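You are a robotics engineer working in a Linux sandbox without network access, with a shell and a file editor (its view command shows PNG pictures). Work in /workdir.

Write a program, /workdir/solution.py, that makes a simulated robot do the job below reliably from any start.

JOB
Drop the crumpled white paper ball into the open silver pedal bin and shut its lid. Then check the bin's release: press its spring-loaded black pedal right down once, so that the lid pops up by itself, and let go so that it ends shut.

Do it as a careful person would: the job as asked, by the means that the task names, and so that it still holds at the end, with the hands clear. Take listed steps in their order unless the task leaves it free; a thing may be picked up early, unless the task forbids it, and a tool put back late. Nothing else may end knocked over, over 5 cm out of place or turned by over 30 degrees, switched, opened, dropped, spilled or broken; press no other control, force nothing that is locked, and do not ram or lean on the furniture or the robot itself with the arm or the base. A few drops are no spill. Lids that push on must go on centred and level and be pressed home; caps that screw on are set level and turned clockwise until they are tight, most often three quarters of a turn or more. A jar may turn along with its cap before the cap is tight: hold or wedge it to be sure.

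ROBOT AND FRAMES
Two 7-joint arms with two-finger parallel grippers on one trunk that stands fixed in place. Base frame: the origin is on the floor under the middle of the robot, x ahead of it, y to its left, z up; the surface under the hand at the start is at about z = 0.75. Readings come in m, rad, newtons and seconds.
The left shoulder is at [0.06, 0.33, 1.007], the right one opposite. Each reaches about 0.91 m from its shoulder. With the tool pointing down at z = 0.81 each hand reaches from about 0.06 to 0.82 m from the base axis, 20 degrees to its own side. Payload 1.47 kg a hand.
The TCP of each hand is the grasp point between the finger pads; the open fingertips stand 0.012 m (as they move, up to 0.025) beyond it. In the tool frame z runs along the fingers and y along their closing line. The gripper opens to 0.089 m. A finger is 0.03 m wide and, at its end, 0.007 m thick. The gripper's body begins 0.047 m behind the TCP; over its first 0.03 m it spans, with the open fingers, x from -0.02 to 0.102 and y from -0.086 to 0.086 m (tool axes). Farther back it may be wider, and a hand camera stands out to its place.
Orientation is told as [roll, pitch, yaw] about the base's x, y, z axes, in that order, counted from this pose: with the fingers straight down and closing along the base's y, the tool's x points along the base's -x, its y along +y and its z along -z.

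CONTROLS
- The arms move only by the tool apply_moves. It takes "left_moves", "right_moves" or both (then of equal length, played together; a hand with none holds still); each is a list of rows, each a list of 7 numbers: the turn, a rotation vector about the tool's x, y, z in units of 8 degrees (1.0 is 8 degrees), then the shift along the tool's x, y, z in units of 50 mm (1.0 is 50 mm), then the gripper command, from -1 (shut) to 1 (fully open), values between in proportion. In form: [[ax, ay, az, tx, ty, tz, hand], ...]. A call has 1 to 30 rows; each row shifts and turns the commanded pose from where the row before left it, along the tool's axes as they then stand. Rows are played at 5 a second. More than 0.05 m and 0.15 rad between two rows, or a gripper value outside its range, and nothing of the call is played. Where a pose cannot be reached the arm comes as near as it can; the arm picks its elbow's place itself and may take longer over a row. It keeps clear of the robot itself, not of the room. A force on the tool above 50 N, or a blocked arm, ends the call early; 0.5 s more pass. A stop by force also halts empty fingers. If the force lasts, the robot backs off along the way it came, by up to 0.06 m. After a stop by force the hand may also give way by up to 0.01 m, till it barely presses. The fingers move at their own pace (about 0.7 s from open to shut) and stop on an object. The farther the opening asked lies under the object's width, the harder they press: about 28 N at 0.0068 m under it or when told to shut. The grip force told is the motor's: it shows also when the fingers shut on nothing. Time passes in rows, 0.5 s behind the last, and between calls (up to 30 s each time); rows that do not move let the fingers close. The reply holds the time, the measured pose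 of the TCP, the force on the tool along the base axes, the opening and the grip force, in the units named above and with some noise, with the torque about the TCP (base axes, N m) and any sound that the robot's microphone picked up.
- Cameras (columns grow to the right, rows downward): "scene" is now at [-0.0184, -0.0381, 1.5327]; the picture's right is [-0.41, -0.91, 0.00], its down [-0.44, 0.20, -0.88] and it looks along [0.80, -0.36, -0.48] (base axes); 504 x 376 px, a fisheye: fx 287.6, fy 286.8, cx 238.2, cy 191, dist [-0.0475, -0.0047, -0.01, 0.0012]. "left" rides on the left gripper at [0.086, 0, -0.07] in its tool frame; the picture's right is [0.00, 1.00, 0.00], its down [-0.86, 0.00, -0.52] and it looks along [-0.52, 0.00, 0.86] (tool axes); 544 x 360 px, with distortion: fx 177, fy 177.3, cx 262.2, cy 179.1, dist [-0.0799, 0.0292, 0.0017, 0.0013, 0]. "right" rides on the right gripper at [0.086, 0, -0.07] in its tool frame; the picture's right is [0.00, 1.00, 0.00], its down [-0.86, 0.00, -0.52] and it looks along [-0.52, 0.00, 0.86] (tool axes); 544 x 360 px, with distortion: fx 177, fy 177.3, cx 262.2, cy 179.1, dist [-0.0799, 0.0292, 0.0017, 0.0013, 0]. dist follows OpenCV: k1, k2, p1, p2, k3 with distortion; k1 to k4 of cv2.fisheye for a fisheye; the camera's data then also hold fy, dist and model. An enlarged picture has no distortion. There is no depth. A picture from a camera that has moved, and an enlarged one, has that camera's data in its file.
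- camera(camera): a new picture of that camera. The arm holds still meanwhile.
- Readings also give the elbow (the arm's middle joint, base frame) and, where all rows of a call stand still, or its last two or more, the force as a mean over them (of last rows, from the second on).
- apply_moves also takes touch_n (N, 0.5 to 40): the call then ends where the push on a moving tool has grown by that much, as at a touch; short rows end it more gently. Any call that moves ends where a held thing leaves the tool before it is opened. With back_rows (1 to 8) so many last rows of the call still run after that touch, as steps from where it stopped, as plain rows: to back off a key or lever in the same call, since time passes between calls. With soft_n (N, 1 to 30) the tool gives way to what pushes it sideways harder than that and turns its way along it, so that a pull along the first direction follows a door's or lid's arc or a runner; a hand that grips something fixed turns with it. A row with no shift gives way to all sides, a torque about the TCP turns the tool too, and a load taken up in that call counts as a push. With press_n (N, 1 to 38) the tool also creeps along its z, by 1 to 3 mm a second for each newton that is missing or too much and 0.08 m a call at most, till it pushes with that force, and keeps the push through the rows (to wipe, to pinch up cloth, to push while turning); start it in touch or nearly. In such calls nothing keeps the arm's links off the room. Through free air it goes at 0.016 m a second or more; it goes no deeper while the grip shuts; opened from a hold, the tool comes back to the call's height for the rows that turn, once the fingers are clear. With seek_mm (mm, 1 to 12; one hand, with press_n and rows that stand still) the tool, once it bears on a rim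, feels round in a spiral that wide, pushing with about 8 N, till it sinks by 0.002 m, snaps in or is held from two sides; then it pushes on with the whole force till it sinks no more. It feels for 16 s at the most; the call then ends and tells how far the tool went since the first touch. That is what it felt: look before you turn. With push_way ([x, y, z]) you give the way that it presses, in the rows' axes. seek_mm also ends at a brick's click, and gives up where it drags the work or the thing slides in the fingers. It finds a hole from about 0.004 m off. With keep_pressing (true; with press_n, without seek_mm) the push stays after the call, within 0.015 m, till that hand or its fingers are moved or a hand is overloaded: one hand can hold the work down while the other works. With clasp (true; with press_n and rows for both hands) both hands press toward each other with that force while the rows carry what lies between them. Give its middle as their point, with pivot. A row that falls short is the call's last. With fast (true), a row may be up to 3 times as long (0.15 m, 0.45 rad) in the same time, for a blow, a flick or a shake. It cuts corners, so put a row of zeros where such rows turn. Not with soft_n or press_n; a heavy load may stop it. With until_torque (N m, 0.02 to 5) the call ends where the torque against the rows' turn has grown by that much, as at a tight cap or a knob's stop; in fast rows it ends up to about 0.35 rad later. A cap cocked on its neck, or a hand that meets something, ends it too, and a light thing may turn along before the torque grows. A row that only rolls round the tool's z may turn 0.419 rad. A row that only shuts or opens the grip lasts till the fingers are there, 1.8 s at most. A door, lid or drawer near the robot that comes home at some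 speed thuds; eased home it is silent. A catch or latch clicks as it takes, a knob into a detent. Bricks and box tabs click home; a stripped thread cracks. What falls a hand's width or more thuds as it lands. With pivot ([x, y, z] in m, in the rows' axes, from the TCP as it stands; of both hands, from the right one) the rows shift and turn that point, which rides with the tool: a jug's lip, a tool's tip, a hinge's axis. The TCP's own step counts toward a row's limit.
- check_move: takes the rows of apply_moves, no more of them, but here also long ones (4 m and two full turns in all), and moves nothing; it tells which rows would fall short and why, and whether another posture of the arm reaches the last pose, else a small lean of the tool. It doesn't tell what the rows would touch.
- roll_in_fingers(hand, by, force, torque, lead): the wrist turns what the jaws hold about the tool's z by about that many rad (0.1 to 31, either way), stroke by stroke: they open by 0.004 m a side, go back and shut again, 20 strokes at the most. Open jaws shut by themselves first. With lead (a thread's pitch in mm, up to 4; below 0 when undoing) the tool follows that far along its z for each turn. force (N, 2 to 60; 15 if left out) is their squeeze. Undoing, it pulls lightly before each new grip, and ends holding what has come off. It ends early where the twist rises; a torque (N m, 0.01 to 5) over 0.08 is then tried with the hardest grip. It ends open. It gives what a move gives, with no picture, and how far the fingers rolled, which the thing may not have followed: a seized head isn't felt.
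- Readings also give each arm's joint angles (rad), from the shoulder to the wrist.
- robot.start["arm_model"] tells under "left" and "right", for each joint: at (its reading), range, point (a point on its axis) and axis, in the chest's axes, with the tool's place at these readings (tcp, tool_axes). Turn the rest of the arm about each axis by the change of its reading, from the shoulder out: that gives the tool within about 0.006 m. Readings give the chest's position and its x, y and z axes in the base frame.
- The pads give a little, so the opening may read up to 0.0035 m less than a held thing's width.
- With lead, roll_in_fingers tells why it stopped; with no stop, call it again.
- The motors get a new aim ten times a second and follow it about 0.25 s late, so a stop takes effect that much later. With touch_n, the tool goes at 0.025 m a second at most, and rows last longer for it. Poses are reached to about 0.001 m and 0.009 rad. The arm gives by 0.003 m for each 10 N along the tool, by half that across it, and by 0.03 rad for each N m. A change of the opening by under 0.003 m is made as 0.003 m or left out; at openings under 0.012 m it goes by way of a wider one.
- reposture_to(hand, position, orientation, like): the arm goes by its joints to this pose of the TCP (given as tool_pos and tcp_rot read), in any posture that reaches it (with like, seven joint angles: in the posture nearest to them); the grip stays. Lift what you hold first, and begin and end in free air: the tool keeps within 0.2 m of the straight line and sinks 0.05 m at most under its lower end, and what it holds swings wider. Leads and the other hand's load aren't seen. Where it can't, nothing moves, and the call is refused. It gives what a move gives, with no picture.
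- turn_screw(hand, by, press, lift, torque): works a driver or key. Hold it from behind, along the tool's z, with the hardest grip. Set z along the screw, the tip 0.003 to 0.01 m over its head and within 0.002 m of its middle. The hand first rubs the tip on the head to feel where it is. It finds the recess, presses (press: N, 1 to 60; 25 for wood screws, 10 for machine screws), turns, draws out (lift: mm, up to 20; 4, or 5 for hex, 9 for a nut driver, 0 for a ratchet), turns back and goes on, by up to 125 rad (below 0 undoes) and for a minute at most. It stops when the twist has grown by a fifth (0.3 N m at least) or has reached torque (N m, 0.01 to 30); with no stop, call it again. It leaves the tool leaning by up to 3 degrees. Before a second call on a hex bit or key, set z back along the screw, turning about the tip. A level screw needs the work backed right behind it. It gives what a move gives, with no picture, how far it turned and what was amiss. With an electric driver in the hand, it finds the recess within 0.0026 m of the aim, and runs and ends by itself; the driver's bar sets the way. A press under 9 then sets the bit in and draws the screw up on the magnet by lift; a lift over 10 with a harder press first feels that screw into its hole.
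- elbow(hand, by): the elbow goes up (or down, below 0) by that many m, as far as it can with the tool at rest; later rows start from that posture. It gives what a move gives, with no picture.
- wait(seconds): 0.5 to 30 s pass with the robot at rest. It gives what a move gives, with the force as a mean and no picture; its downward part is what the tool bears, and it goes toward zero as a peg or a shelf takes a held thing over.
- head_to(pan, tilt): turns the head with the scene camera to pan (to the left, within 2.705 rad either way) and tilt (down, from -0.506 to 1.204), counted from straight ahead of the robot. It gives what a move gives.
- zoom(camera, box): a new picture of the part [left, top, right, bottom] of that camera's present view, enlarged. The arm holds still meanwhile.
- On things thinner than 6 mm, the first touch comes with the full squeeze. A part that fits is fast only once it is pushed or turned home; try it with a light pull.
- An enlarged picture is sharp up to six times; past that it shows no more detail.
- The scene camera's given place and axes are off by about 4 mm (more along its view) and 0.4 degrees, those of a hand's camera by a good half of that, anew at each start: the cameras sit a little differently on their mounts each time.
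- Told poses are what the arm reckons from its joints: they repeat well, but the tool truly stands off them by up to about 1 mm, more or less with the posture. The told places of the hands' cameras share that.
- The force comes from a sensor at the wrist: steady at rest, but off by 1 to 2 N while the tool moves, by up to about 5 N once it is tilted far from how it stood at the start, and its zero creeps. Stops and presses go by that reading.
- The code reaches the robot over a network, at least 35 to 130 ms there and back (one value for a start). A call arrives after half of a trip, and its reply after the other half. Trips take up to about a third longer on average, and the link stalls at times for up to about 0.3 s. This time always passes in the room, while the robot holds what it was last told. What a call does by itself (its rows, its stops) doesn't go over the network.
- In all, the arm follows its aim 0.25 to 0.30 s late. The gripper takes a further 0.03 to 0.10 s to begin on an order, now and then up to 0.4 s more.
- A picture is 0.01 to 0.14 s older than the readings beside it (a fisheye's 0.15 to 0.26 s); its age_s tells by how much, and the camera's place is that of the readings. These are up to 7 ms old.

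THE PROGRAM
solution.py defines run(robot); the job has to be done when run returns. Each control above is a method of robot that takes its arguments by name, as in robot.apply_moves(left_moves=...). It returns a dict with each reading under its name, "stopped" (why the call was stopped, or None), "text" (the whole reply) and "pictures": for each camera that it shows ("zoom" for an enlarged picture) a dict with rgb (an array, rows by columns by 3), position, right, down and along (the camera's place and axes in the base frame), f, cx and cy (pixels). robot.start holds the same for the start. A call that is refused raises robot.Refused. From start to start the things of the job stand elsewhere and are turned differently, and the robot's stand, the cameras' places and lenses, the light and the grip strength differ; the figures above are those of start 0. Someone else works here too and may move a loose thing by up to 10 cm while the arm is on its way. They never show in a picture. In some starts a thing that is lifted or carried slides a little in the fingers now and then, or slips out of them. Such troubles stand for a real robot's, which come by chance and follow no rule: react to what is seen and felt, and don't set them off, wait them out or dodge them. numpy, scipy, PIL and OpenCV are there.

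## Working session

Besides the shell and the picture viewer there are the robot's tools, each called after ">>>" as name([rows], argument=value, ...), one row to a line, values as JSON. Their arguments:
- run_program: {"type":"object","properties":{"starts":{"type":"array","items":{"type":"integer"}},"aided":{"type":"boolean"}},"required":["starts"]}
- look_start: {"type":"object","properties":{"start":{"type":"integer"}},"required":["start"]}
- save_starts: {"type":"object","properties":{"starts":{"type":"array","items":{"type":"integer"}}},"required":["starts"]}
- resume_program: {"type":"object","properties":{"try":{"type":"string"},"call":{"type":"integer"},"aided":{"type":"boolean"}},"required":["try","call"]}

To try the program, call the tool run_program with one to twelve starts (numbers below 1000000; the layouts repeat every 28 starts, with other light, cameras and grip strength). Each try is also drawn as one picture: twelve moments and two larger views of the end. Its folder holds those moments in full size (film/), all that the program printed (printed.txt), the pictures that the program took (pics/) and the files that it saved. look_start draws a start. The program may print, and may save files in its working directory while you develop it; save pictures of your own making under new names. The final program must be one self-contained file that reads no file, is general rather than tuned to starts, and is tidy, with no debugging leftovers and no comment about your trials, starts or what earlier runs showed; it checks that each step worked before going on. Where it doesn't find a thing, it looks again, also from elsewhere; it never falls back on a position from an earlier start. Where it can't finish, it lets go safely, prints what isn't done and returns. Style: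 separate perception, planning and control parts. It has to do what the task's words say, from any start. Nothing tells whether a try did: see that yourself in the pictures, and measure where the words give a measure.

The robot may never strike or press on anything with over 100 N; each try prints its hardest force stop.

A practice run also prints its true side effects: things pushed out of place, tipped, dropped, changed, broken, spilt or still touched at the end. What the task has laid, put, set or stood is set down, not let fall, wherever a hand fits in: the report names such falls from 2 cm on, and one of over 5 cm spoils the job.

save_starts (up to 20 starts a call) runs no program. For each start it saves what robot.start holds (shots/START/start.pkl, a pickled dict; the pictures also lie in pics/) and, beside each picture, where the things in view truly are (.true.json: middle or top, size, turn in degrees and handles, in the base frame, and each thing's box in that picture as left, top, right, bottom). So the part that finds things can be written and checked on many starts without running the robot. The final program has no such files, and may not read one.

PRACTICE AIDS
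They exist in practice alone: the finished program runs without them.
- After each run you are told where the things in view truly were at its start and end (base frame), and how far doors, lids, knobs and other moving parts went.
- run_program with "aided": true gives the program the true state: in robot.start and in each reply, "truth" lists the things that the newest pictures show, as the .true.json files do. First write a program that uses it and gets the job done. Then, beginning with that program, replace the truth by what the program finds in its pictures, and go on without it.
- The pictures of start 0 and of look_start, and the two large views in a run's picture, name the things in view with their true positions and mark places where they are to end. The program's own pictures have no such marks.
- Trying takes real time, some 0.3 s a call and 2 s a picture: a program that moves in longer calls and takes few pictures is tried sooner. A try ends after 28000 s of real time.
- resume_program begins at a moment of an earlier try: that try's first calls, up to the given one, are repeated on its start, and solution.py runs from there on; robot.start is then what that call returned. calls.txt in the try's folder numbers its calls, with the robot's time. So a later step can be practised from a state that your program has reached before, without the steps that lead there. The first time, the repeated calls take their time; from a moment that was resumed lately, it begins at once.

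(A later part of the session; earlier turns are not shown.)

View /workdir/v/m0.png

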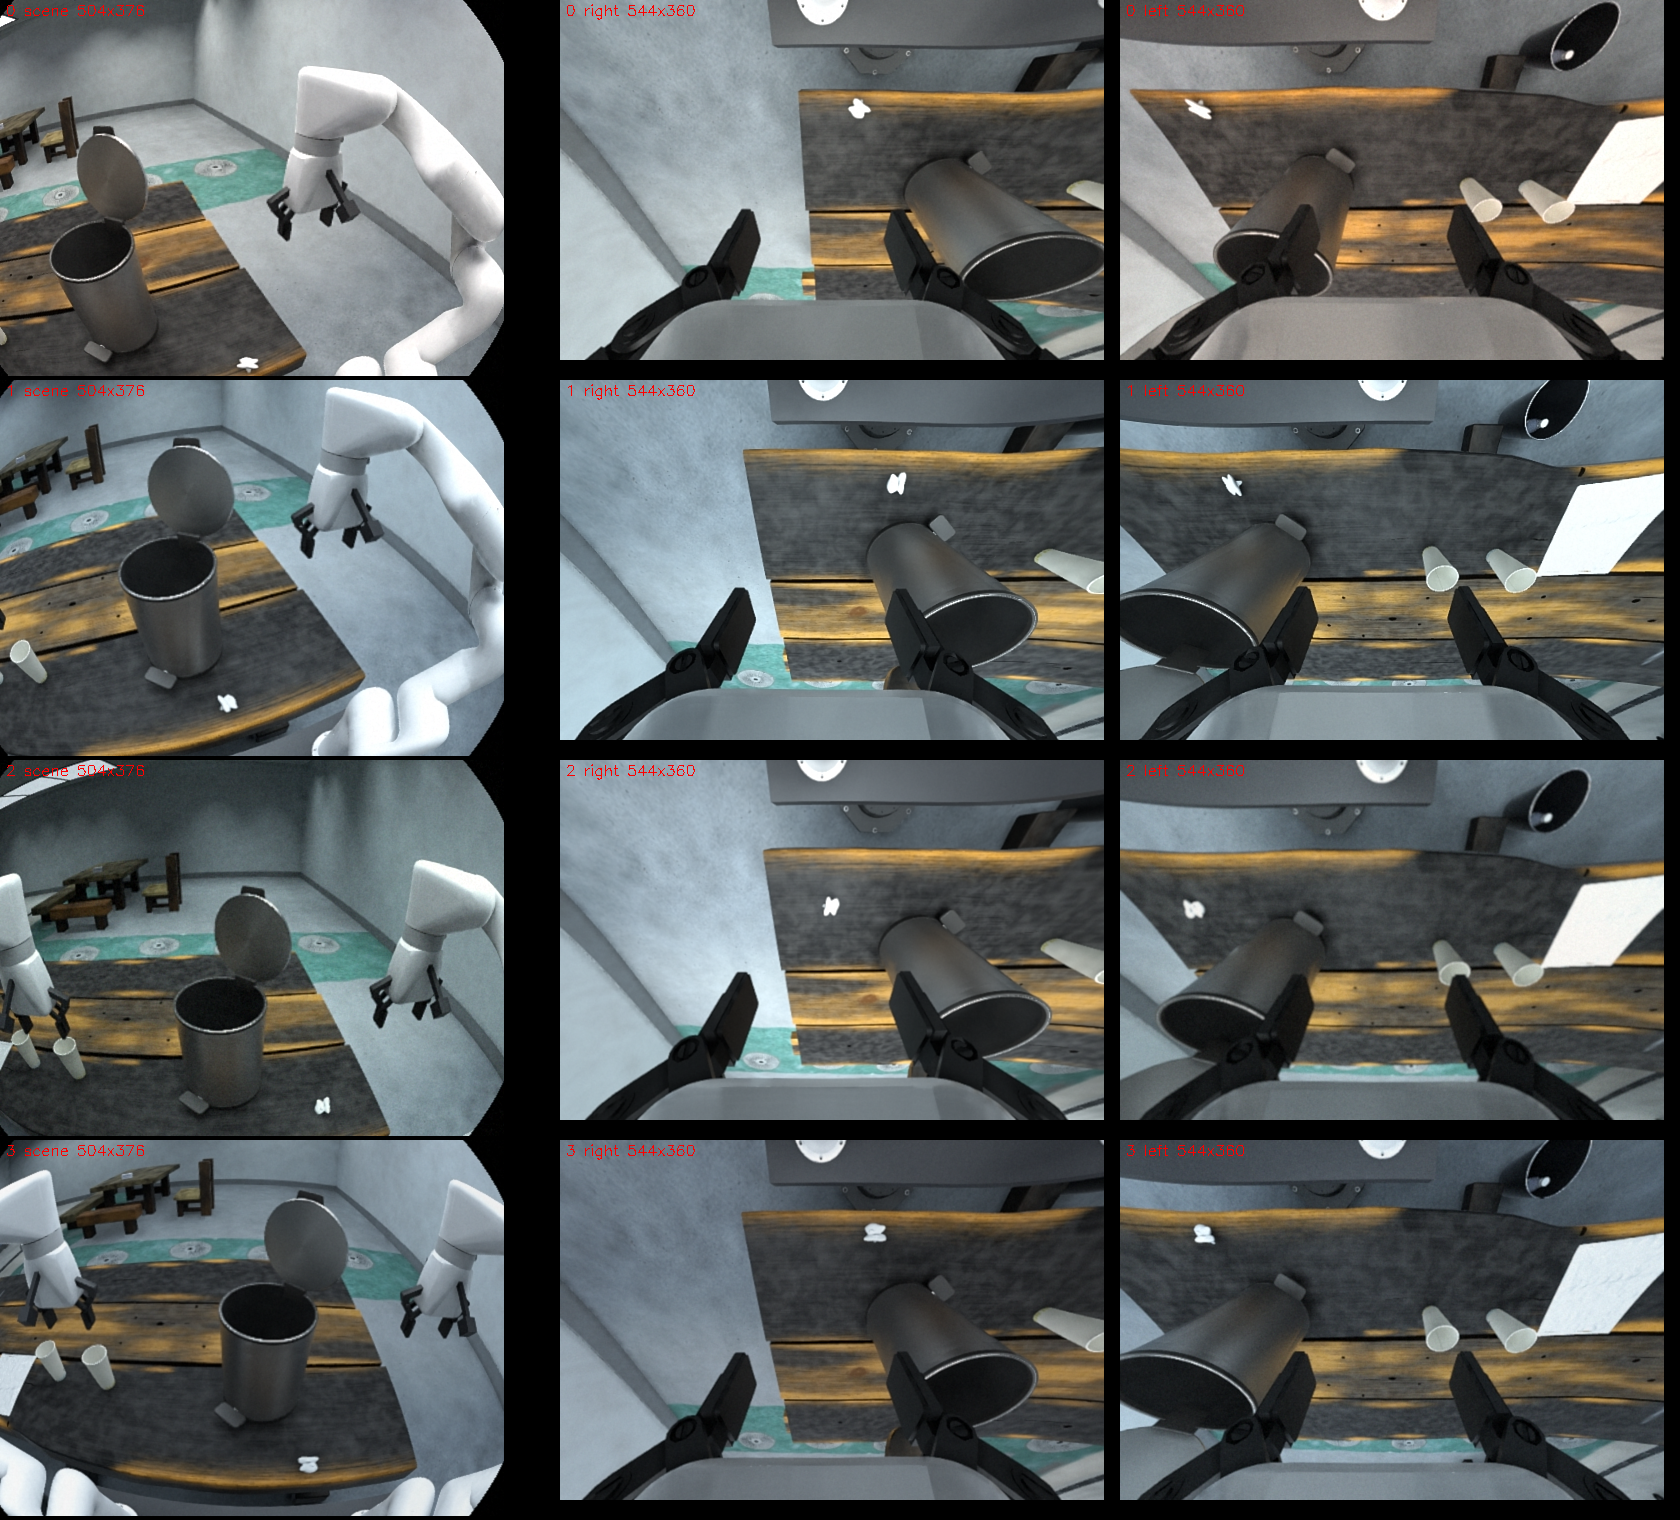

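View /workdir/v/m1.png

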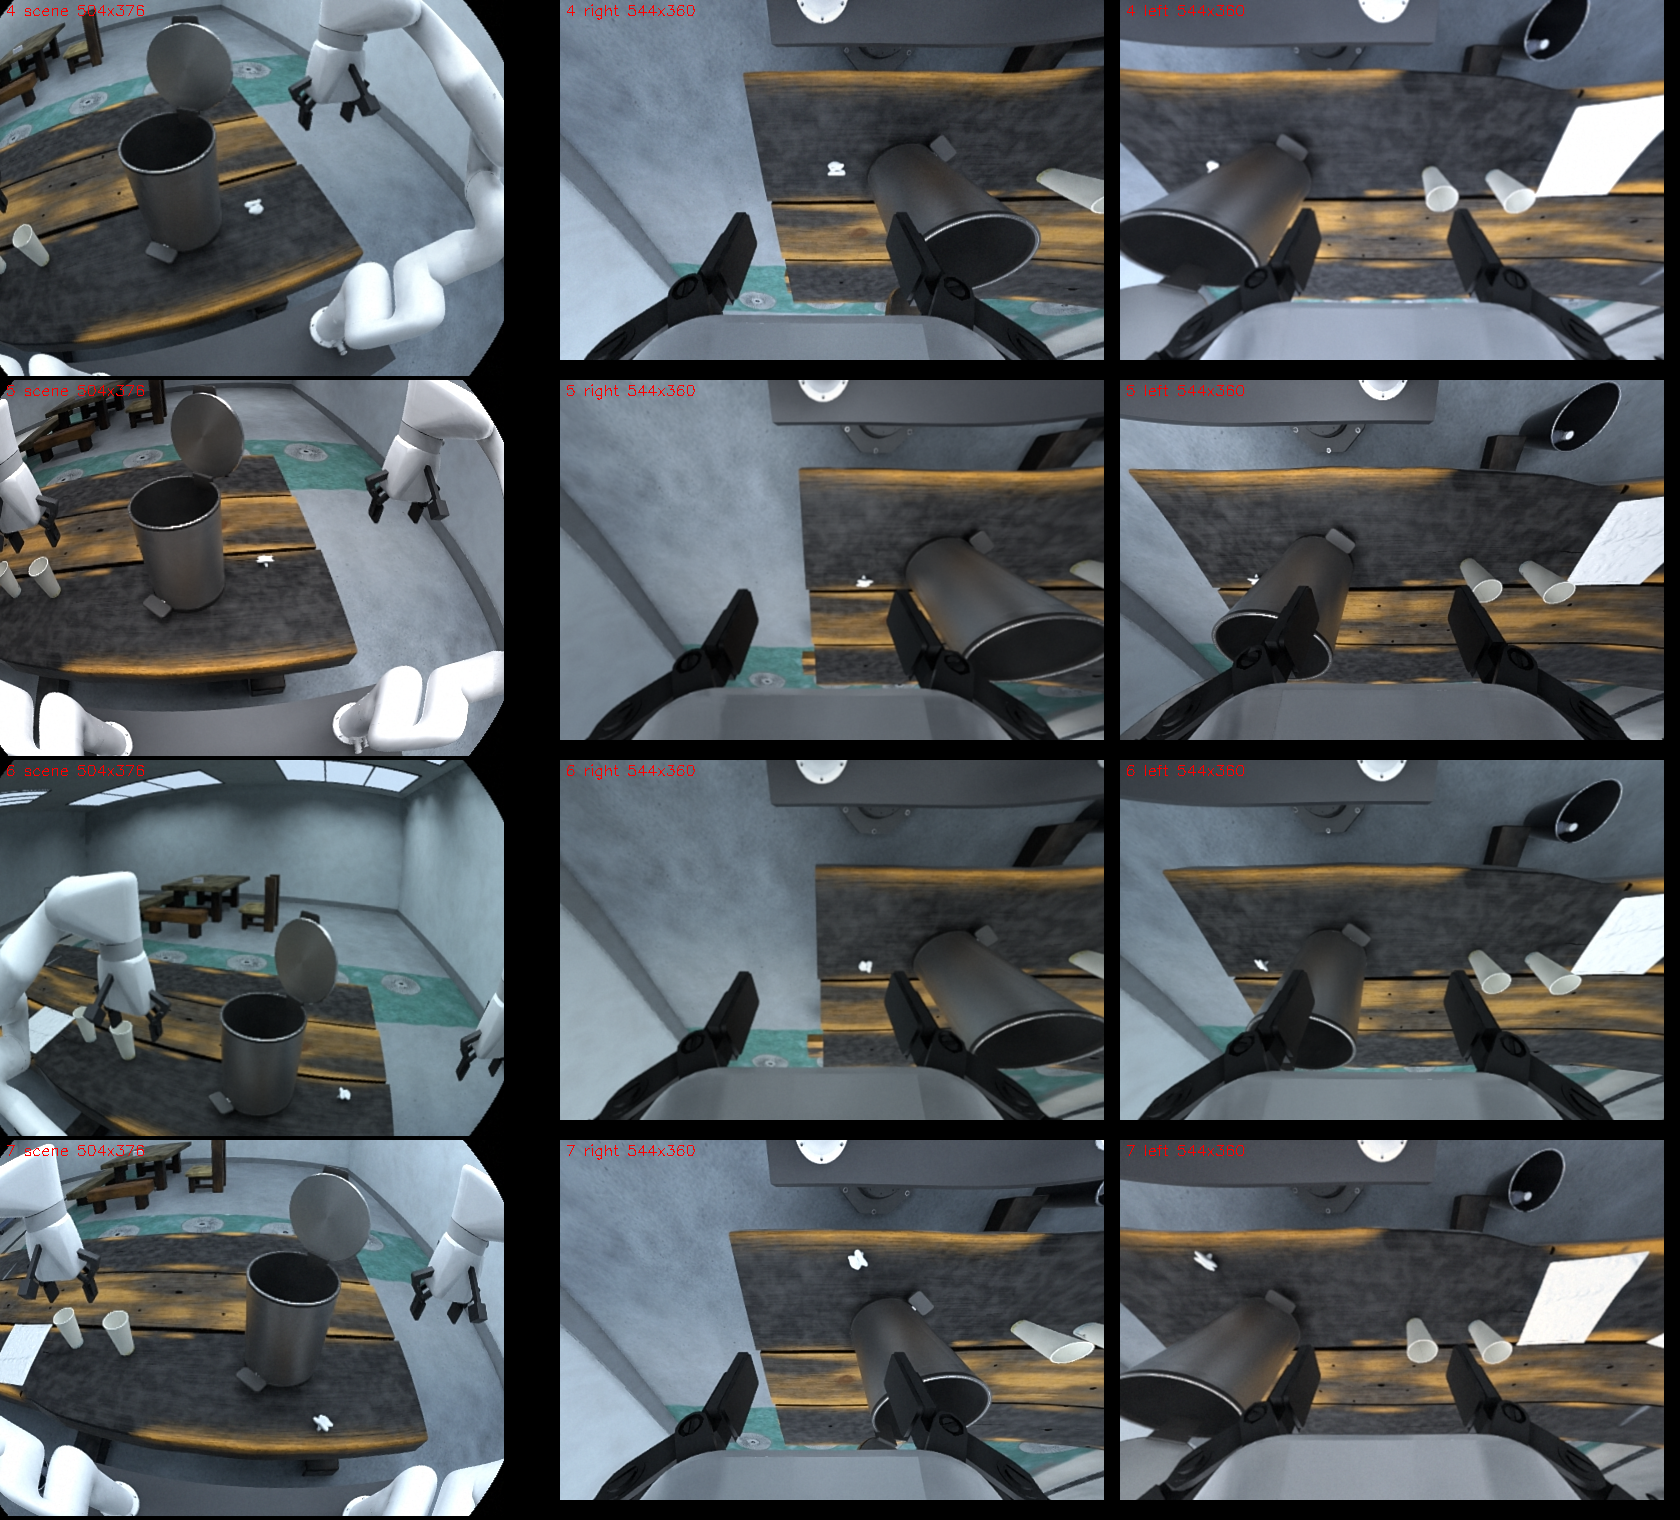

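View /workdir/v/m2.png

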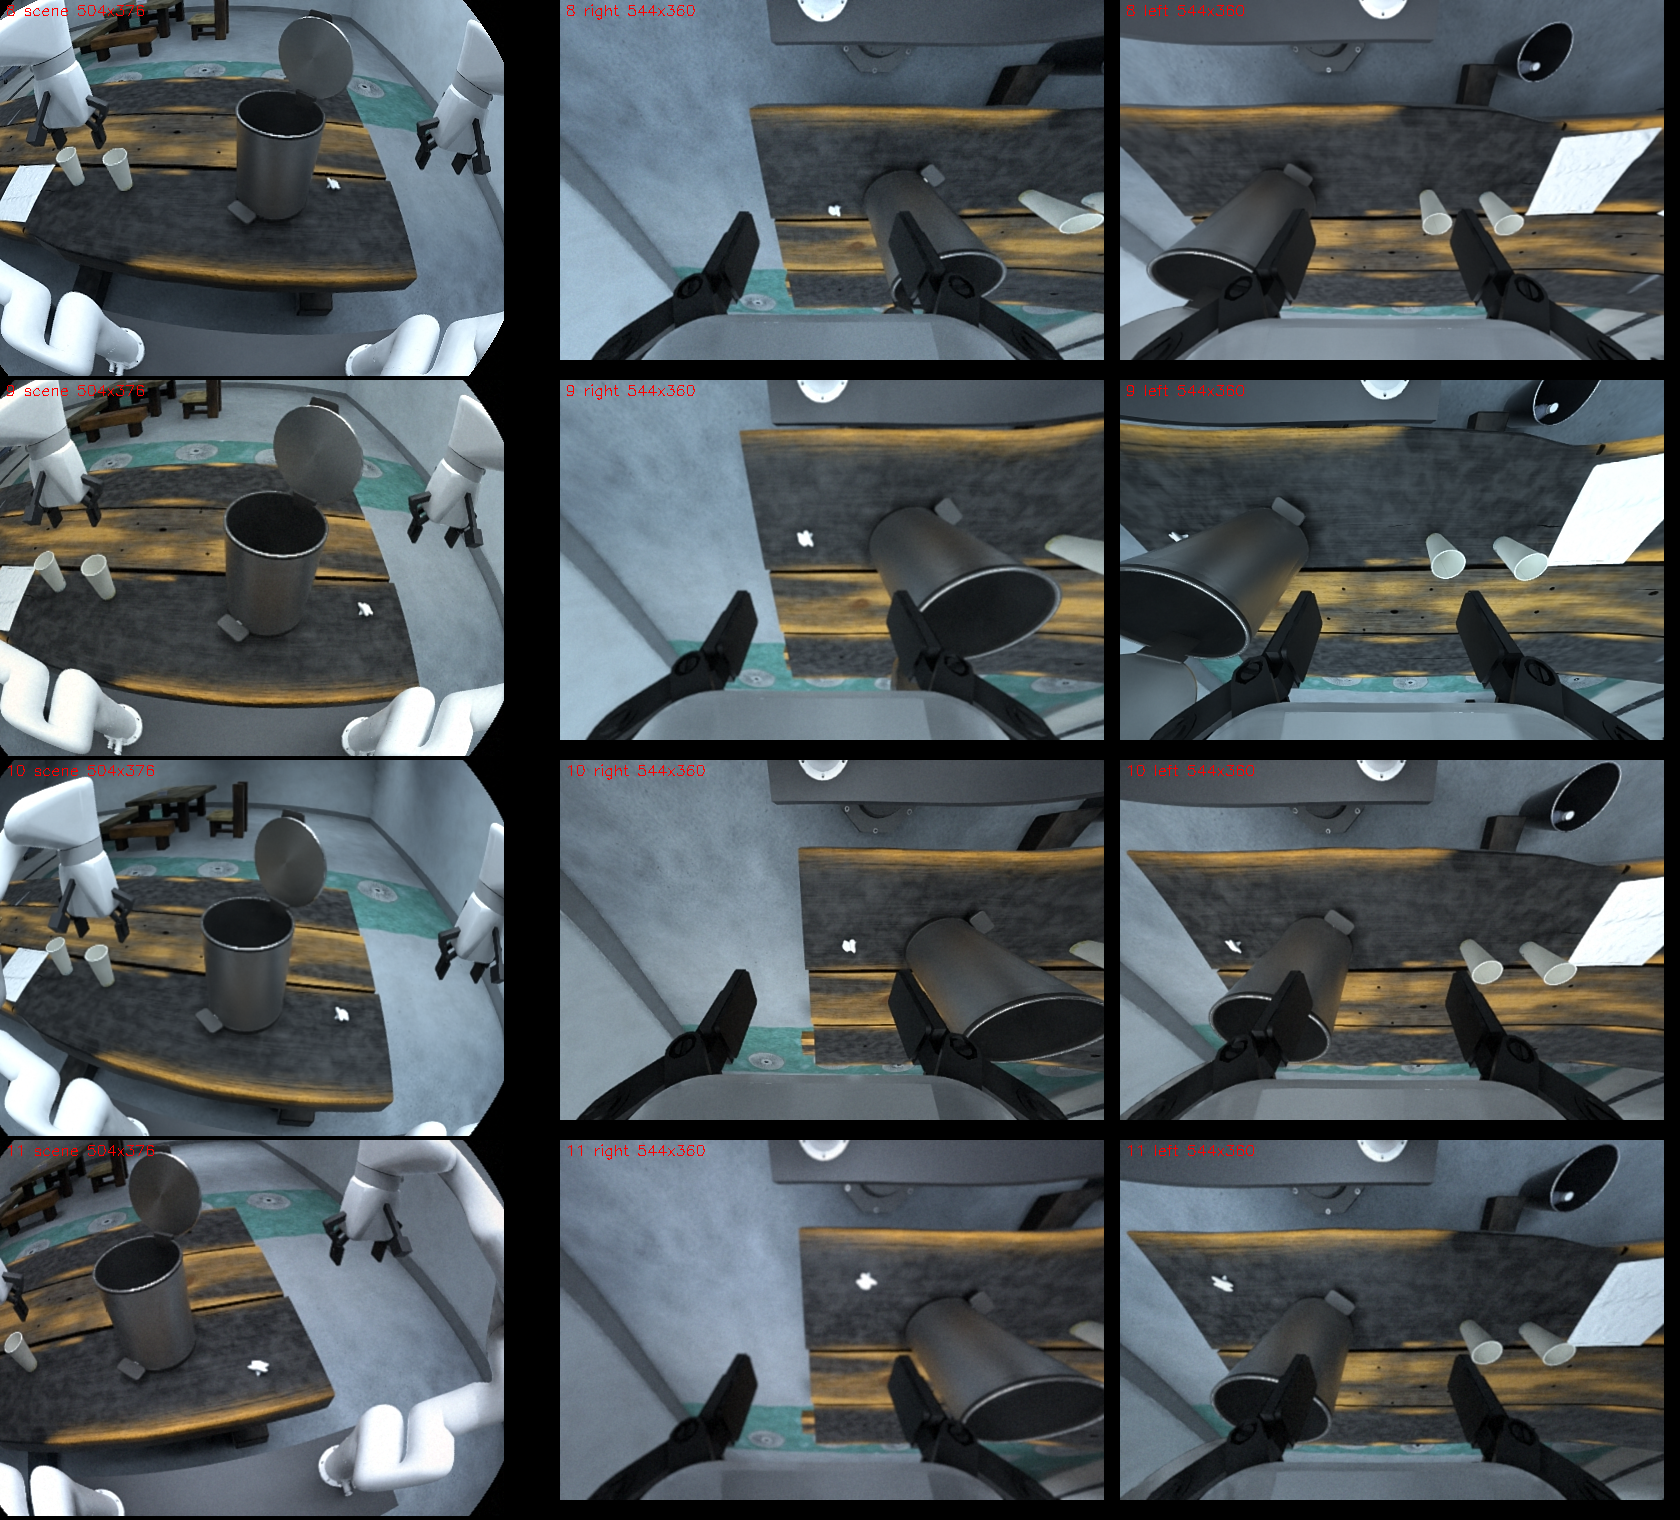

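```bash
cd /workdir; cat > solution.py <<'E'
import numpy as np, cv2, pickle
def proj(p,P):
    d=np.atleast_2d(P)-p['position']
    x,y,z=d@p['right'],d@p['down'],d@p['along']
    r=np.hypot(x,y); th=np.arctan2(r,z); k=p['dist']
    td=th*(1+k[0]*th**2+k[1]*th**4+k[2]*th**6+k[3]*th**8)
    return np.c_[p['cx']+p['f']*td*x/r,p['cy']+p['fy']*td*y/r]
def run(robot):
    T={t['name']:t for t in robot.start['truth']}
    print(robot.start['truth'])
    r=robot.head_to(pan=0.0,tilt=0.7)
    print(r['text'], r['pictures'].keys())
    r=robot.camera(camera='scene')
    print(r['text'], r.keys())
    p=r['pictures']['scene']
    out=[p]
    for P,h in [(T['pedal bin lid']['centre'],65),(T['pedal bin lid']['handles'][0],32),(T['pedal bin lid']['pivot'],32),(np.array(T['pedal bin lid']['pivot'])+[-.09,.077,0],65),(T['pedal']['centre'],32),(T['paper ball']['centre'],32),(np.array(T['pedal bin lid']['pivot'])+[-.09,.077,-0.05],160)]:
        u,v=proj(p,np.array(P))[0]
        r=robot.zoom(camera='scene',box=[int(max(0,u-h)),int(max(0,v-h)),int(min(503,u+h)),int(min(375,v+h))])
        print(r['text'])
        z=r['pictures']['zoom']; out.append(z)
        print({k:(v if k!='rgb' else v.shape) for k,v in z.items()})
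    pickle.dump(out,open('zooms.pkl','wb'))
    r=robot.check_move(right_moves=[[0,0,0,-4,0,0,1],[0,0,0,-8,0,0,1]])
    print(r)
E
```

```text
(no output)
```

>>> run_program(starts=[1], aided=true)

```text
start 1: the program ran to its end; ended at 2 s after 10 calls; force stops 0; side effects: none; picture: runs/003_start1/film.png
truly, at the start (base frame, m): paper ball middle [0.311, -0.116, 0.763], turned -11.0 degrees; pedal bin lid middle [0.663, -0.145, 1.224], turned to 94.0 degrees (shut 0.0, open 94.0); pedal middle [0.435, 0.046, 0.789], turned to -0.0 degrees (shut 0.0, open 6.0)
truly, at the end (base frame, m): paper ball middle [0.311, -0.116, 0.763], turned -11.0 degrees; pedal bin lid middle [0.663, -0.145, 1.224], turned to 94.0 degrees (shut 0.0, open 94.0); pedal middle [0.435, 0.046, 0.789], turned to -0.0 degrees (shut 0.0, open 6.0)
truly, parts that move: pedal bin lid turns from 0 (shut) to 94 (open) degrees: 94 at the start, 94 to 94 on the way, 94 at the end; pedal turns from 0 (shut) to 6 (open) degrees: -0 at the start, -0 to -0 on the way, -0 at the end
times; it has an f, cx and cy of its own
{'position': array([-1.6100e-02,  1.0000e-04,  1.5153e+00]), 'right': array([ 0.0013, -1.    ,  0.    ]), 'down': array([-0.6445, -0.0008, -0.7646]), 'along': array([ 0.7646,  0.001 , -0.6445]), 'f': 1880.1, 'cx': -68.9, 'cy': 527.4, 'age_s': 0.226, 'rgb': (504, 504, 3)}
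3.63 times; it has an f, cx and cy of its own
{'position': array([-1.6100e-02,  1.0000e-04,  1.5153e+00]), 'right': array([ 0.0013, -1.    ,  0.    ]), 'down': array([-0.6445, -0.0008, -0.7646]), 'along': array([ 0.7646,  0.001 , -0.6445]), 'f': 1043.5, 'cx': 164.1, 'cy': 336.5, 'age_s': 0.242, 'rgb': (504, 504, 3)}
6.54 times; it has an f, cx and cy of its own
{'position': array([-1.6100e-02,  1.0000e-04,  1.5153e+00]), 'right': array([ 0.0013, -1.    ,  0.    ]), 'down': array([-0.6445, -0.0008, -0.7646]), 'along': array([ 0.7646,  0.001 , -0.6445]), 'f': 1880.1, 'cx': 367.3, 'cy': -369.5, 'age_s': 0.235, 'rgb': (504, 504, 3)}
5.68 times; it has an f, cx and cy of its own
{'position': array([-1.6100e-02,  1.0000e-04,  1.5153e+00]), 'right': array([ 0.0013, -1.    ,  0.    ]), 'down': array([-0.6445, -0.0008, -0.7646]), 'along': array([ 0.7646,  0.001 , -0.6445]), 'f': 1634.3, 'cx': -18.8, 'cy': -578.7, 'age_s': 0.218, 'rgb': (504, 504, 3)}
1.09 times; it has an f, cx and cy of its own
{'position': array([-1.6100e-02,  1.0000e-04,  1.5153e+00]), 'right': array([ 0.0013, -1.    ,  0.    ]), 'down': array([-0.6445, -0.0008, -0.7646]), 'along': array([ 0.7646,  0.001 , -0.6445]), 'f': 314.2, 'cx': 207.3, 'cy': 263.2, 'age_s': 0.245, 'rgb': (504, 504, 3)}
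{'stopped': None, 'text': 'right hand would fall short: row 2 (row 2: the arm is stretched; short by 0.345 m and 0.0 rad; no clear posture reaches the last pose from here)', 'right hand would fall short': 'row 2 (row 2: the arm is stretched; short by 0.345 m and 0.0 rad; no clear posture reaches the last pose from here)', 'truth': [{'name': 'paper ball', 'centre': [0.311, -0.116, 0.763], 'size': [0.06, 0.052, 0.045], 'yaw': -11.0, 'tilt': 27, 'foot_top_z': [0.726, 0.799]}, {'name': 'pedal bin lid', 'centre': [0.663, -0.145, 1.224], 'handles': [[0.661, -0.143, 1.36]], 'moves': 'turns', 'axis': [0.64, 0.77, 0.0], 'pivot': [0.646, -0.13, 1.099], 'now': 94.0, 'shut_open': [0.0, 94.0]}, {'name': 'pedal', 'centre': [0.435, 0.046, 0.789], 'handles': [[0.433, 0.048, 0.794]], 'moves': 'turns', 'axis': [-0.64, -0.77, 0.0], 'pivot': [0.623, -0.111, 0.786], 'now': -0.0, 'shut_open': [0.0, 6.0]}], 'pictures': {}}
```

```bash
cd /workdir; ls -R runs/003_start1; cat runs/003_start1/printed.txt | cut -c1-400 | head -60; cat runs/003_start1/calls.txt; python3 -c "
import pickle,cv2,numpy as np
o=pickle.load(open('runs/003_start1/zooms.pkl','rb'))
ims=[]
for p in o:
    k=np.zeros((504,504,3),np.uint8); h,w=p['rgb'].shape[:2]; k[:h,:w]=p['rgb']; ims.append(k)
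cv2.imwrite('v/a.png',np.vstack([np.hstack(ims[:4]),np.hstack(ims[4:])])[:,:,::-1])
"
```

```text
runs/003_start1:
calls.txt
film
film.png
pics
printed.txt
solution.py
zooms.pkl

runs/003_start1/film:
00_0s.png
01_0s.png
02_0s.png
03_1s.png
04_1s.png
05_1s.png
06_1s.png
07_1s.png
08_1s.png
09_2s.png
10_2s.png
11_2s.png

runs/003_start1/pics:
000_left.json
000_left.png
000_right.json
000_right.png
000_scene.json
000_scene.png
002_scene.json
002_scene.png
003_zoom.json
003_zoom.png
004_zoom.json
004_zoom.png
005_zoom.json
005_zoom.png
006_zoom.json
006_zoom.png
007_zoom.json
007_zoom.png
008_zoom.json
008_zoom.png
009_zoom.json
009_zoom.png
[{'name': 'paper ball', 'centre': [0.311, -0.116, 0.763], 'size': [0.06, 0.052, 0.045], 'yaw': -11.0, 'tilt': 27, 'foot_top_z': [0.726, 0.799]}, {'name': 'pedal bin lid', 'centre': [0.663, -0.145, 1.224], 'handles': [[0.661, -0.143, 1.36]], 'moves': 'turns', 'axis': [0.64, 0.77, 0.0], 'pivot': [0.646, -0.13, 1.099], 'now': 94.0, 'shut_open': [0.0, 94.0]}, {'name': 'pedal', 'centre': [0.435, 0.046,
time: 1.3
left_tool_pos: [0.3271, 0.3295, 1.2301]
left_tcp_rot: [0.0, -0.002, -0.002]
left_contact_force: [0.1, 0.1, 0.1]
left_wrist_torque: [-0.02, 0.01, 0.0]
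left_finger_gap: 0.0887
left_grip_force: 0.0
left_joint angles: [1.522, -0.894, -0.569, 1.693, -0.541, 2.183, -2.335]
left_elbow: [0.078, 0.5321, 1.2251]
right_tool_pos: [0.3273, -0.3301, 1.23]
right_tcp_rot: [0.002, -0.002, 0.0]
right_contact_force: [0.0, -0.1, -0.1]
right_wrist_torque: [0.02, 0.0, 0.0]
right_finger_gap: 0.0887
right_grip_force: 0.0
right_joint angles: [1.054, -0.702, -0.497, 1.728, -0.349, 2.025, -2.641]
right_elbow: [0.0063, -0.4761, 1.2609]
chest position: [-0.0, -0.0, 1.0071]
chest axes: [[1.0, 0.0, 0.0], [0.0, 1.0, 0.0], [0.0, 0.0, 1.0]]
head pan, tilt: [0.002, 0.7] dict_keys([])
taken dict_keys(['stopped', 'text', 'taken', 'truth', 'pictures'])
3.08 times; it has an f, cx and cy of its own
{'position': array([-1.6100e-02,  1.0000e-04,  1.5153e+00]), 'right': array([ 0.0013, -1.    ,  0.    ]), 'down': array([-0.6445, -0.0008, -0.7646]), 'along': array([ 0.7646,  0.001 , -0.6445]), 'f': 886.7, 'cx': 40.1, 'cy': 562.7, 'age_s': 0.216, 'rgb': (504, 504, 3)}
5.36 times; it has an f, cx and cy of its own
{'position': array([-1.6100e-02,  1.0000e-04,  1.5153e+00]), 'right': array([ 0.0013, -1.    ,  0.    ]), 'down': array([-0.6445, -0.0008, -0.7646]), 'along': array([ 0.7646,  0.001 , -0.6445]), 'f': 1541.8, 'cx': -125.3, 'cy': 1076.5, 'age_s': 0.233, 'rgb': (504, 504, 3)}
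6.54 times; it has an f, cx and cy of its own
{'position': array([-1.6100e-02,  1.0000e-04,  1.5153e+00]), 'right': array([ 0.0013, -1.    ,  0.    ]), 'down': array([-0.6445, -0.0008, -0.7646]), 'along': array([ 0.7646,  0.001 , -0.6445]), 'f': 1880.1, 'cx': -68.9, 'cy': 527.4, 'age_s': 0.226, 'rgb': (504, 504, 3)}
3.63 times; it has an f, cx and cy of its own
{'position': array([-1.6100e-02,  1.0000e-04,  1.5153e+00]), 'right': array([ 0.0013, -1.    ,  0.    ]), 'down': array([-0.6445, -0.0008, -0.7646]), 'along': array([ 0.7646,  0.001 , -0.6445]), 'f': 1043.5, 'cx': 164.1, 'cy': 336.5, 'age_s': 0.242, 'rgb': (504, 504, 3)}
6.54 times; it has an f, cx and cy of its own
{'position': array([-1.6100e-02,  1.0000e-04,  1.5153e+00]), 'right': array([ 0.0013, -1.    ,  0.    ]), 'down': array([-0.6445, -0.0008, -0.7646]), 'along': array([ 0.7646,  0.001 , -0.6445]), 'f': 1880.1, 'cx': 367.3, 'cy': -369.5, 'age_s': 0.235, 'rgb': (504, 504, 3)}
5.68 times; it has an f, cx and cy of its own
{'position': array([-1.6100e-02,  1.0000e-04,  1.5153e+00]), 'right': array([ 0.0013, -1.    ,  0.    ]), 'down': array([-0.6445, -0.0008, -0.7646]), 'along': array([ 0.7646,  0.001 , -0.6445]), 'f': 1634.3, 'cx': -18.8, 'cy': -578.7, 'age_s': 0.218, 'rgb': (504, 504, 3)}
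1.09 times; it has an f, cx and cy of its own
{'position': array([-1.6100e-02,  1.0000e-04,  1.5153e+00]), 'right': array([ 0.0013, -1.    ,  0.    ]), 'down': array([-0.6445, -0.0008, -0.7646]), 'along': array([ 0.7646,  0.001 , -0.6445]), 'f': 314.2, 'cx': 207.3, 'cy': 263.2, 'age_s': 0.245, 'rgb': (504, 504, 3)}
{'stopped': None, 'text': 'right hand would fall short: row 2 (row 2: the arm is stretched; short by 0.345 m and 0.0 rad; no clear posture reaches the last pose from here)', 'right hand would fall short': 'row 2 (row 2: the arm is stretched; short by 0.345 m and 0.0 rad; no clear posture reaches the last pose from here)', 'truth': [{'name': 'paper ball', 'centre': [0.311, -0.116, 0.763], 'size': [
1 1.3 s head_to
2 1.3 s camera
3 1.4 s zoom
4 1.4 s zoom
5 1.5 s zoom
6 1.6 s zoom
7 1.6 s zoom
8 1.7 s zoom
9 1.7 s zoom
10 1.8 s check_move
```

View /workdir/v/a.png

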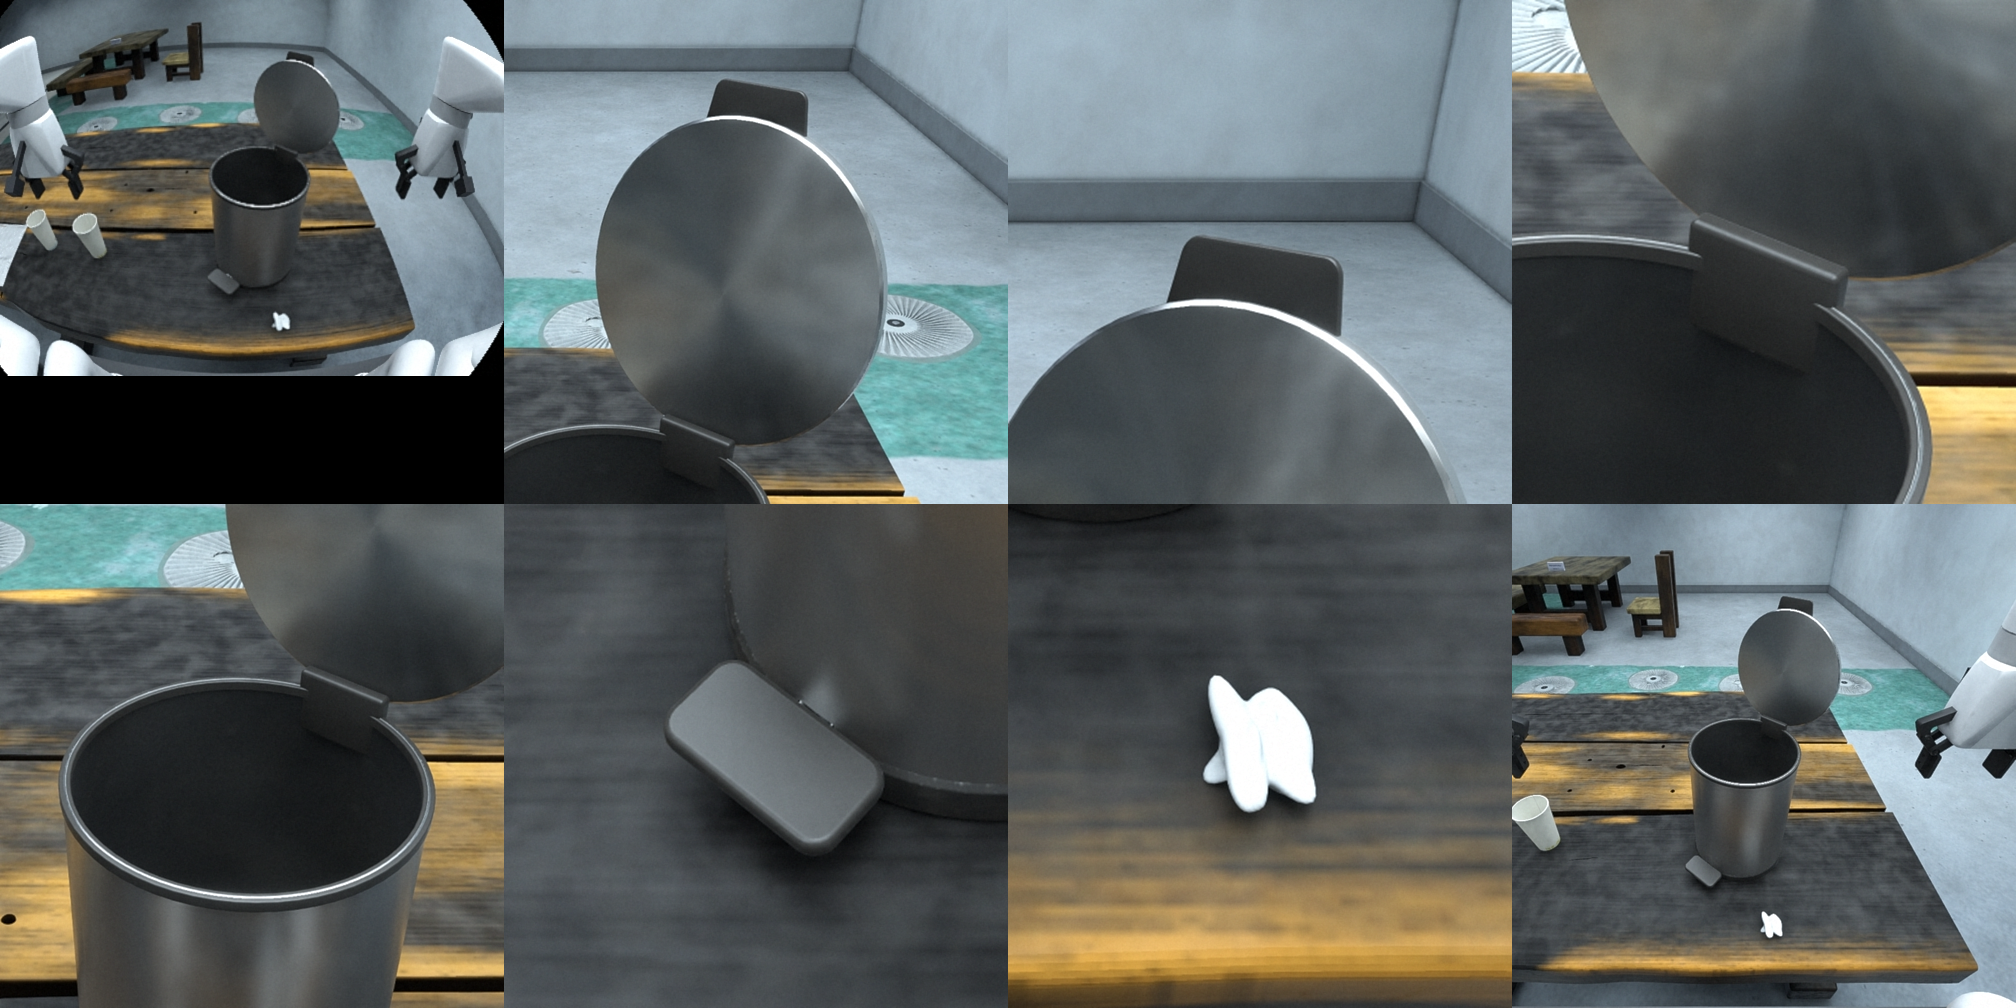

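```bash
cd /workdir; cat > meas.py <<'E'
import pickle,numpy as np,cv2
np.set_printoptions(precision=4,suppress=True)
o=pickle.load(open('runs/003_start1/zooms.pkl','rb'))
def ray(p,u,v):
    d=p['along']+p['right']*(u-p['cx'])/p['f']+p['down']*(v-p['cy'])/p['f']; return d/np.linalg.norm(d)
def hit(p,u,v,P0,n):
    d=ray(p,u,v); t=(P0-p['position'])@n/(d@n); return p['position']+t*d
piv=np.array([0.646,-0.13,1.099]); a=np.radians(140); F=np.array([np.cos(a),np.sin(a),0]); S=np.array([-F[1],F[0],0]); Z=np.array([0,0,1.])
B=np.array([F,S,Z])
def loc(P): return B@(P-piv)
# rim
pts=[(60,790),(435,795),(255,911),(258,678),(100,866),(390,869),(130,704)]
for z in [1.08,1.085,1.09,1.095]:
    Q=np.array([loc(hit(o[4],u,v-504,np.array([0,0,z]),Z)) for u,v in pts])
    A=np.c_[2*Q[:,:2],np.ones(len(Q))]; s=np.linalg.lstsq(A,(Q[:,:2]**2).sum(1),rcond=None)[0]
    r=np.sqrt(s[2]+s[0]**2+s[1]**2); print(z,s[:2],r,np.hypot(*(Q[:,:2]-s[:2]).T)-r)
print('pedal')
for u,v in [(669,725),(722,662),(745,665),(875,760),(878,780),(825,838),(800,838),(670,740)]:
    print(loc(hit(o[5],u-504,v-504,np.array([0,0,.794]),Z)))
print('base')
for u,v in [(885,808),(940,818),(1000,820),(728,625)]:
    print(loc(hit(o[5],u-504,v-504,np.array([0,0,.745]),Z)))
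t=np.radians(94); U=F*np.cos(t)+Z*np.sin(t); N=-F*np.sin(t)+Z*np.cos(t)
L=np.array([U,S,N])
print('lid')
pts=[(596,270),(730,117),(882,290),(760,444),(640,385),(630,165),(840,175),(850,385)]
for off in [-0.005,0,0.004,0.008]:
    Q=np.array([L@(hit(o[1],u-504,v,piv+off*N,N)-piv) for u,v in pts])
    A=np.c_[2*Q[:,:2],np.ones(len(Q))]; s=np.linalg.lstsq(A,(Q[:,:2]**2).sum(1),rcond=None)[0]
    r=np.sqrt(s[2]+s[0]**2+s[1]**2); print(off,s[:2],r,np.hypot(*(Q[:,:2]-s[:2]).T)-r)
print('tab')
for u,v in [(1183,243),(1167,303),(1260,248),(1337,265),(1336,332)]:
    print(L@(hit(o[2],u-1008,v,piv+0.004*N,N)-piv))
print('handle',L@(np.array([0.661,-0.143,1.36])-piv), L@(np.array([0.663,-0.145,1.224])-piv))
print(loc(np.array([0.435,0.046,0.789])),loc(np.array([0.433,0.048,0.794])),loc(np.array([0.623,-0.111,0.786])))
E
python3 meas.py
```

```text
1.08 [ 0.1082 -0.0063] 0.1303272014420091 [-0.0017 -0.0006  0.002   0.0043  0.0029 -0.0032 -0.004 ]
1.085 [ 0.1138 -0.0025] 0.1288302200333023 [-0.0017 -0.0005  0.0019  0.0043  0.0029 -0.0031 -0.004 ]
1.09 [0.1193 0.0013] 0.1273332386245956 [-0.0017 -0.0005  0.0019  0.0042  0.0029 -0.0031 -0.004 ]
1.095 [0.1249 0.0052] 0.12583625721588895 [-0.0017 -0.0005  0.0019  0.0042  0.0028 -0.003  -0.0039]
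pedal
[ 0.2966 -0.0363 -0.305 ]
[ 0.2587 -0.0407 -0.305 ]
[ 0.2532 -0.0318 -0.305 ]
[ 0.252   0.0429 -0.305 ]
[ 0.2584  0.0499 -0.305 ]
[ 0.2927  0.0501 -0.305 ]
[ 0.2993  0.0422 -0.305 ]
[ 0.3015 -0.0308 -0.305 ]
base
[ 0.2444  0.0424 -0.354 ]
[ 0.2323  0.0642 -0.354 ]
[ 0.216   0.0852 -0.354 ]
[ 0.219  -0.0778 -0.354 ]
lid
-0.005 [0.1334 0.007 ] 0.12281079763674553 [ 0.0011 -0.0006  0.0011  0.0021 -0.0025  0.0009 -0.0009 -0.0013]
0 [0.1315 0.0044] 0.12381182285338513 [ 0.0011 -0.0006  0.0011  0.0021 -0.0026  0.0009 -0.0009 -0.0013]
0.004 [0.1299 0.0023] 0.12461264302669692 [ 0.0011 -0.0006  0.0011  0.0021 -0.0026  0.0009 -0.0009 -0.0013]
0.008 [0.1283 0.0003] 0.1254134632000087 [ 0.0011 -0.0006  0.0011  0.0021 -0.0026  0.0009 -0.0009 -0.0013]
tab
[ 0.272  -0.0306  0.004 ]
[ 0.2493 -0.034   0.004 ]
[0.2749 0.0042 0.004 ]
[0.2736 0.038  0.004 ]
[0.2507 0.0431 0.004 ]
handle [0.2617 0.0003 0.0016] [0.1263 0.0006 0.0139]
[ 0.2748  0.0008 -0.31  ] [ 0.2776  0.0006 -0.305 ] [ 0.0298  0.0002 -0.313 ]
```

```bash
cd /workdir; cat > lib0.py <<'E'
import numpy as np, cv2, pickle, time
from scipy.spatial.transform import Rotation as Rot
np.set_printoptions(precision=4,suppress=True,linewidth=200)
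R0=np.diag([-1.,1,-1]); Z=np.array([0,0,1.])
def unit(v): v=np.asarray(v,float); return v/np.linalg.norm(v)
def frame(z,y):
    z=unit(z); y=unit(y-z*(z@y)); return np.c_[np.cross(y,z),y,z]
class Rb:
    def __init__(s,robot):
        s.r=robot; s.last=dict(robot.start); s.grip={'left':1.,'right':1.}; s.log=[]
    def upd(s,r,tag=''):
        s.last.update(r); s.log.append((tag,{k:v for k,v in r.items() if k!='pictures'})); return r
    def pose(s,h):
        return np.array(s.last[h+'_tool_pos']), Rot.from_euler('xyz',s.last[h+'_tcp_rot']).as_matrix()@R0
    def rows(s,h,way,step=0.03,turn=0.12):
        p,R=s.pose(h); rows=[]
        for p1,R1 in way:
            w=Rot.from_matrix(R.T@R1).as_rotvec(); n=max(1,int(np.ceil(max(np.linalg.norm(p1-p)/step,np.linalg.norm(w)/turn)-1e-6)))
            d=(p1-p)/n
            for i in range(n):
                Ri=R@Rot.from_rotvec(w*i/n).as_matrix()
                rows.append([*(w/n/np.radians(8)),*(Ri.T@d/0.05),s.grip[h]])
            p,R=p1,R1
        return [[float(x) for x in r] for r in rows]
    def go(s,h,way,step=0.03,turn=0.12,chunk=30,quiet=False,**kw):
        rows=s.rows(h,way,step,turn)
        for i in range(0,len(rows),chunk):
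            r=s.upd(s.r.apply_moves(**{h+'_moves':rows[i:i+chunk]},**kw),h)
            if not quiet: s.show(h,r)
            if r['stopped']: break
        p,R=s.pose(h)
        if not quiet: print('   err',p-way[-1][0],Rot.from_matrix(R.T@way[-1][1]).magnitude().round(3))
        return r
    def show(s,h,r):
        ex={k:v for k,v in r.items() if not k.startswith(('left_','right_','chest','head')) and k not in('text','pictures','truth','time')}
        print(r['time'],h,r[h+'_tool_pos'],'F',r[h+'_contact_force'],'gap',r[h+'_finger_gap'],r[h+'_grip_force'],'q',r[h+'_joint angles'],ex,list(r['pictures']),s.tr(r))
    def tr(s,r):
        return [(t['name'],t.get('now',t['centre'])) for t in r.get('truth',[])]
    def setgrip(s,h,g):
        s.grip[h]=g; r=s.upd(s.r.apply_moves(**{h+'_moves':[[0,0,0,0,0,0,g]]})); s.show(h,r); return r
    def cam(s,c):
        r=s.r.camera(camera=c); print('cam',c,s.tr(r)); return r
def binframe(truth):
    T={t['name']:t for t in truth}; l=T['pedal bin lid']
    piv=np.array(l['pivot']); A=unit(l['axis']); F=np.cross(Z,A); return T,piv,A,F
E
cat > t1.py <<'E'
def run(robot):
    b=Rb(robot); T,piv,A,F=binframe(robot.start['truth']); print(F)
    b.upd(robot.head_to(pan=0,tilt=0.6))
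    def lid(deg,rad=0.266,back=0.0,n=0):
        t=np.radians(deg); U=F*np.cos(t)+Z*np.sin(t); N=-F*np.sin(t)+Z*np.cos(t)
        z=A; x=U; R=np.c_[x,np.cross(z,x),z]
        return piv+U*rad+N*(0.004+n)-A*(0.025+back),R
    h='right'
    p,R=lid(94,back=0.15)
    b.go(h,[(np.array([0.42,-0.36,1.33]),R),(p,R)])
    b.cam('scene'); b.cam('right')
    b.setgrip(h,0.0)
    b.go(h,[lid(94,back=0.04)]); b.cam('right'); b.cam('scene')
    b.go(h,[lid(94)],step=0.01); b.cam('right'); b.cam('scene')
    for d in [88,84,80,70,60,45,30,15,5,0,-5]:
        b.go(h,[lid(d)],step=0.01); b.cam('scene')
    b.go(h,[lid(0,back=0.1,rad=0.28)]); b.cam('scene'); b.cam('right')
    pickle.dump(b.log,open('log.pkl','wb'))
E
cat lib0.py t1.py > solution.py
```

```text
(no output)
```

>>> run_program(starts=[1], aided=true)

```text
start 1: the program crashed; ended at 8 s after 2 calls; force stops 0; side effects: none; picture: runs/004_start1/film.png
truly, at the start (base frame, m): paper ball middle [0.311, -0.116, 0.763], turned -11.0 degrees; pedal bin lid middle [0.663, -0.145, 1.224], turned to 94.0 degrees (shut 0.0, open 94.0); pedal middle [0.435, 0.046, 0.789], turned to -0.0 degrees (shut 0.0, open 6.0)
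truly, at the end (base frame, m): paper ball middle [0.311, -0.116, 0.763], turned -11.0 degrees; pedal bin lid middle [0.663, -0.145, 1.224], turned to 94.0 degrees (shut 0.0, open 94.0); pedal middle [0.435, 0.046, 0.789], turned to -0.0 degrees (shut 0.0, open 6.0)
truly, parts that move: pedal bin lid turns from 0 (shut) to 94 (open) degrees: 94 at the start, 94 to 94 on the way, 94 at the end; pedal turns from 0 (shut) to 6 (open) degrees: -0 at the start, -0 to -0 on the way, -0 at the end
[-0.769   0.6392  0.    ]
7.5 right [0.5512, -0.279, 1.3638] F [0.1, 0.0, -0.1] gap 0.0887 0.0 q [0.572, -0.485, -0.602, 1.972, 1.288, 0.857, -1.487] {'stopped': None, "right joints allow a turn about the tool's z of": [4.538, -1.571]} [] [('paper ball', [0.311, -0.116, 0.763]), ('pedal bin lid', 94.0), ('pedal', -0.0)]
Traceback (most recent call last):
  File "solution.py", line 55, in run
    b.go(h,[(np.array([0.42,-0.36,1.33]),R),(p,R)])
    ~~~~^^^^^^^^^^^^^^^^^^^^^^^^^^^^^^^^^^^^^^^^^^^
  File "solution.py", line 32, in go
    if not quiet: print('   err',p-way[-1][0],Rot.from_matrix(R.T@way[-1][1]).magnitude().round(3))
                                              ^^^^^^^^^^^^^^^^^^^^^^^^^^^^^^^^^^^^^^^^^^^^^^^^^
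AttributeError: 'float' object has no attribute 'round'
```

```bash
cd /workdir; sed -i 's/Rot.from_matrix(R.T@way\[-1\]\[1\]).magnitude().round(3)/round(Rot.from_matrix(R.T@way[-1][1]).magnitude(),3)/' lib0.py; cat lib0.py t1.py > solution.py
```

```text
(no output)
```

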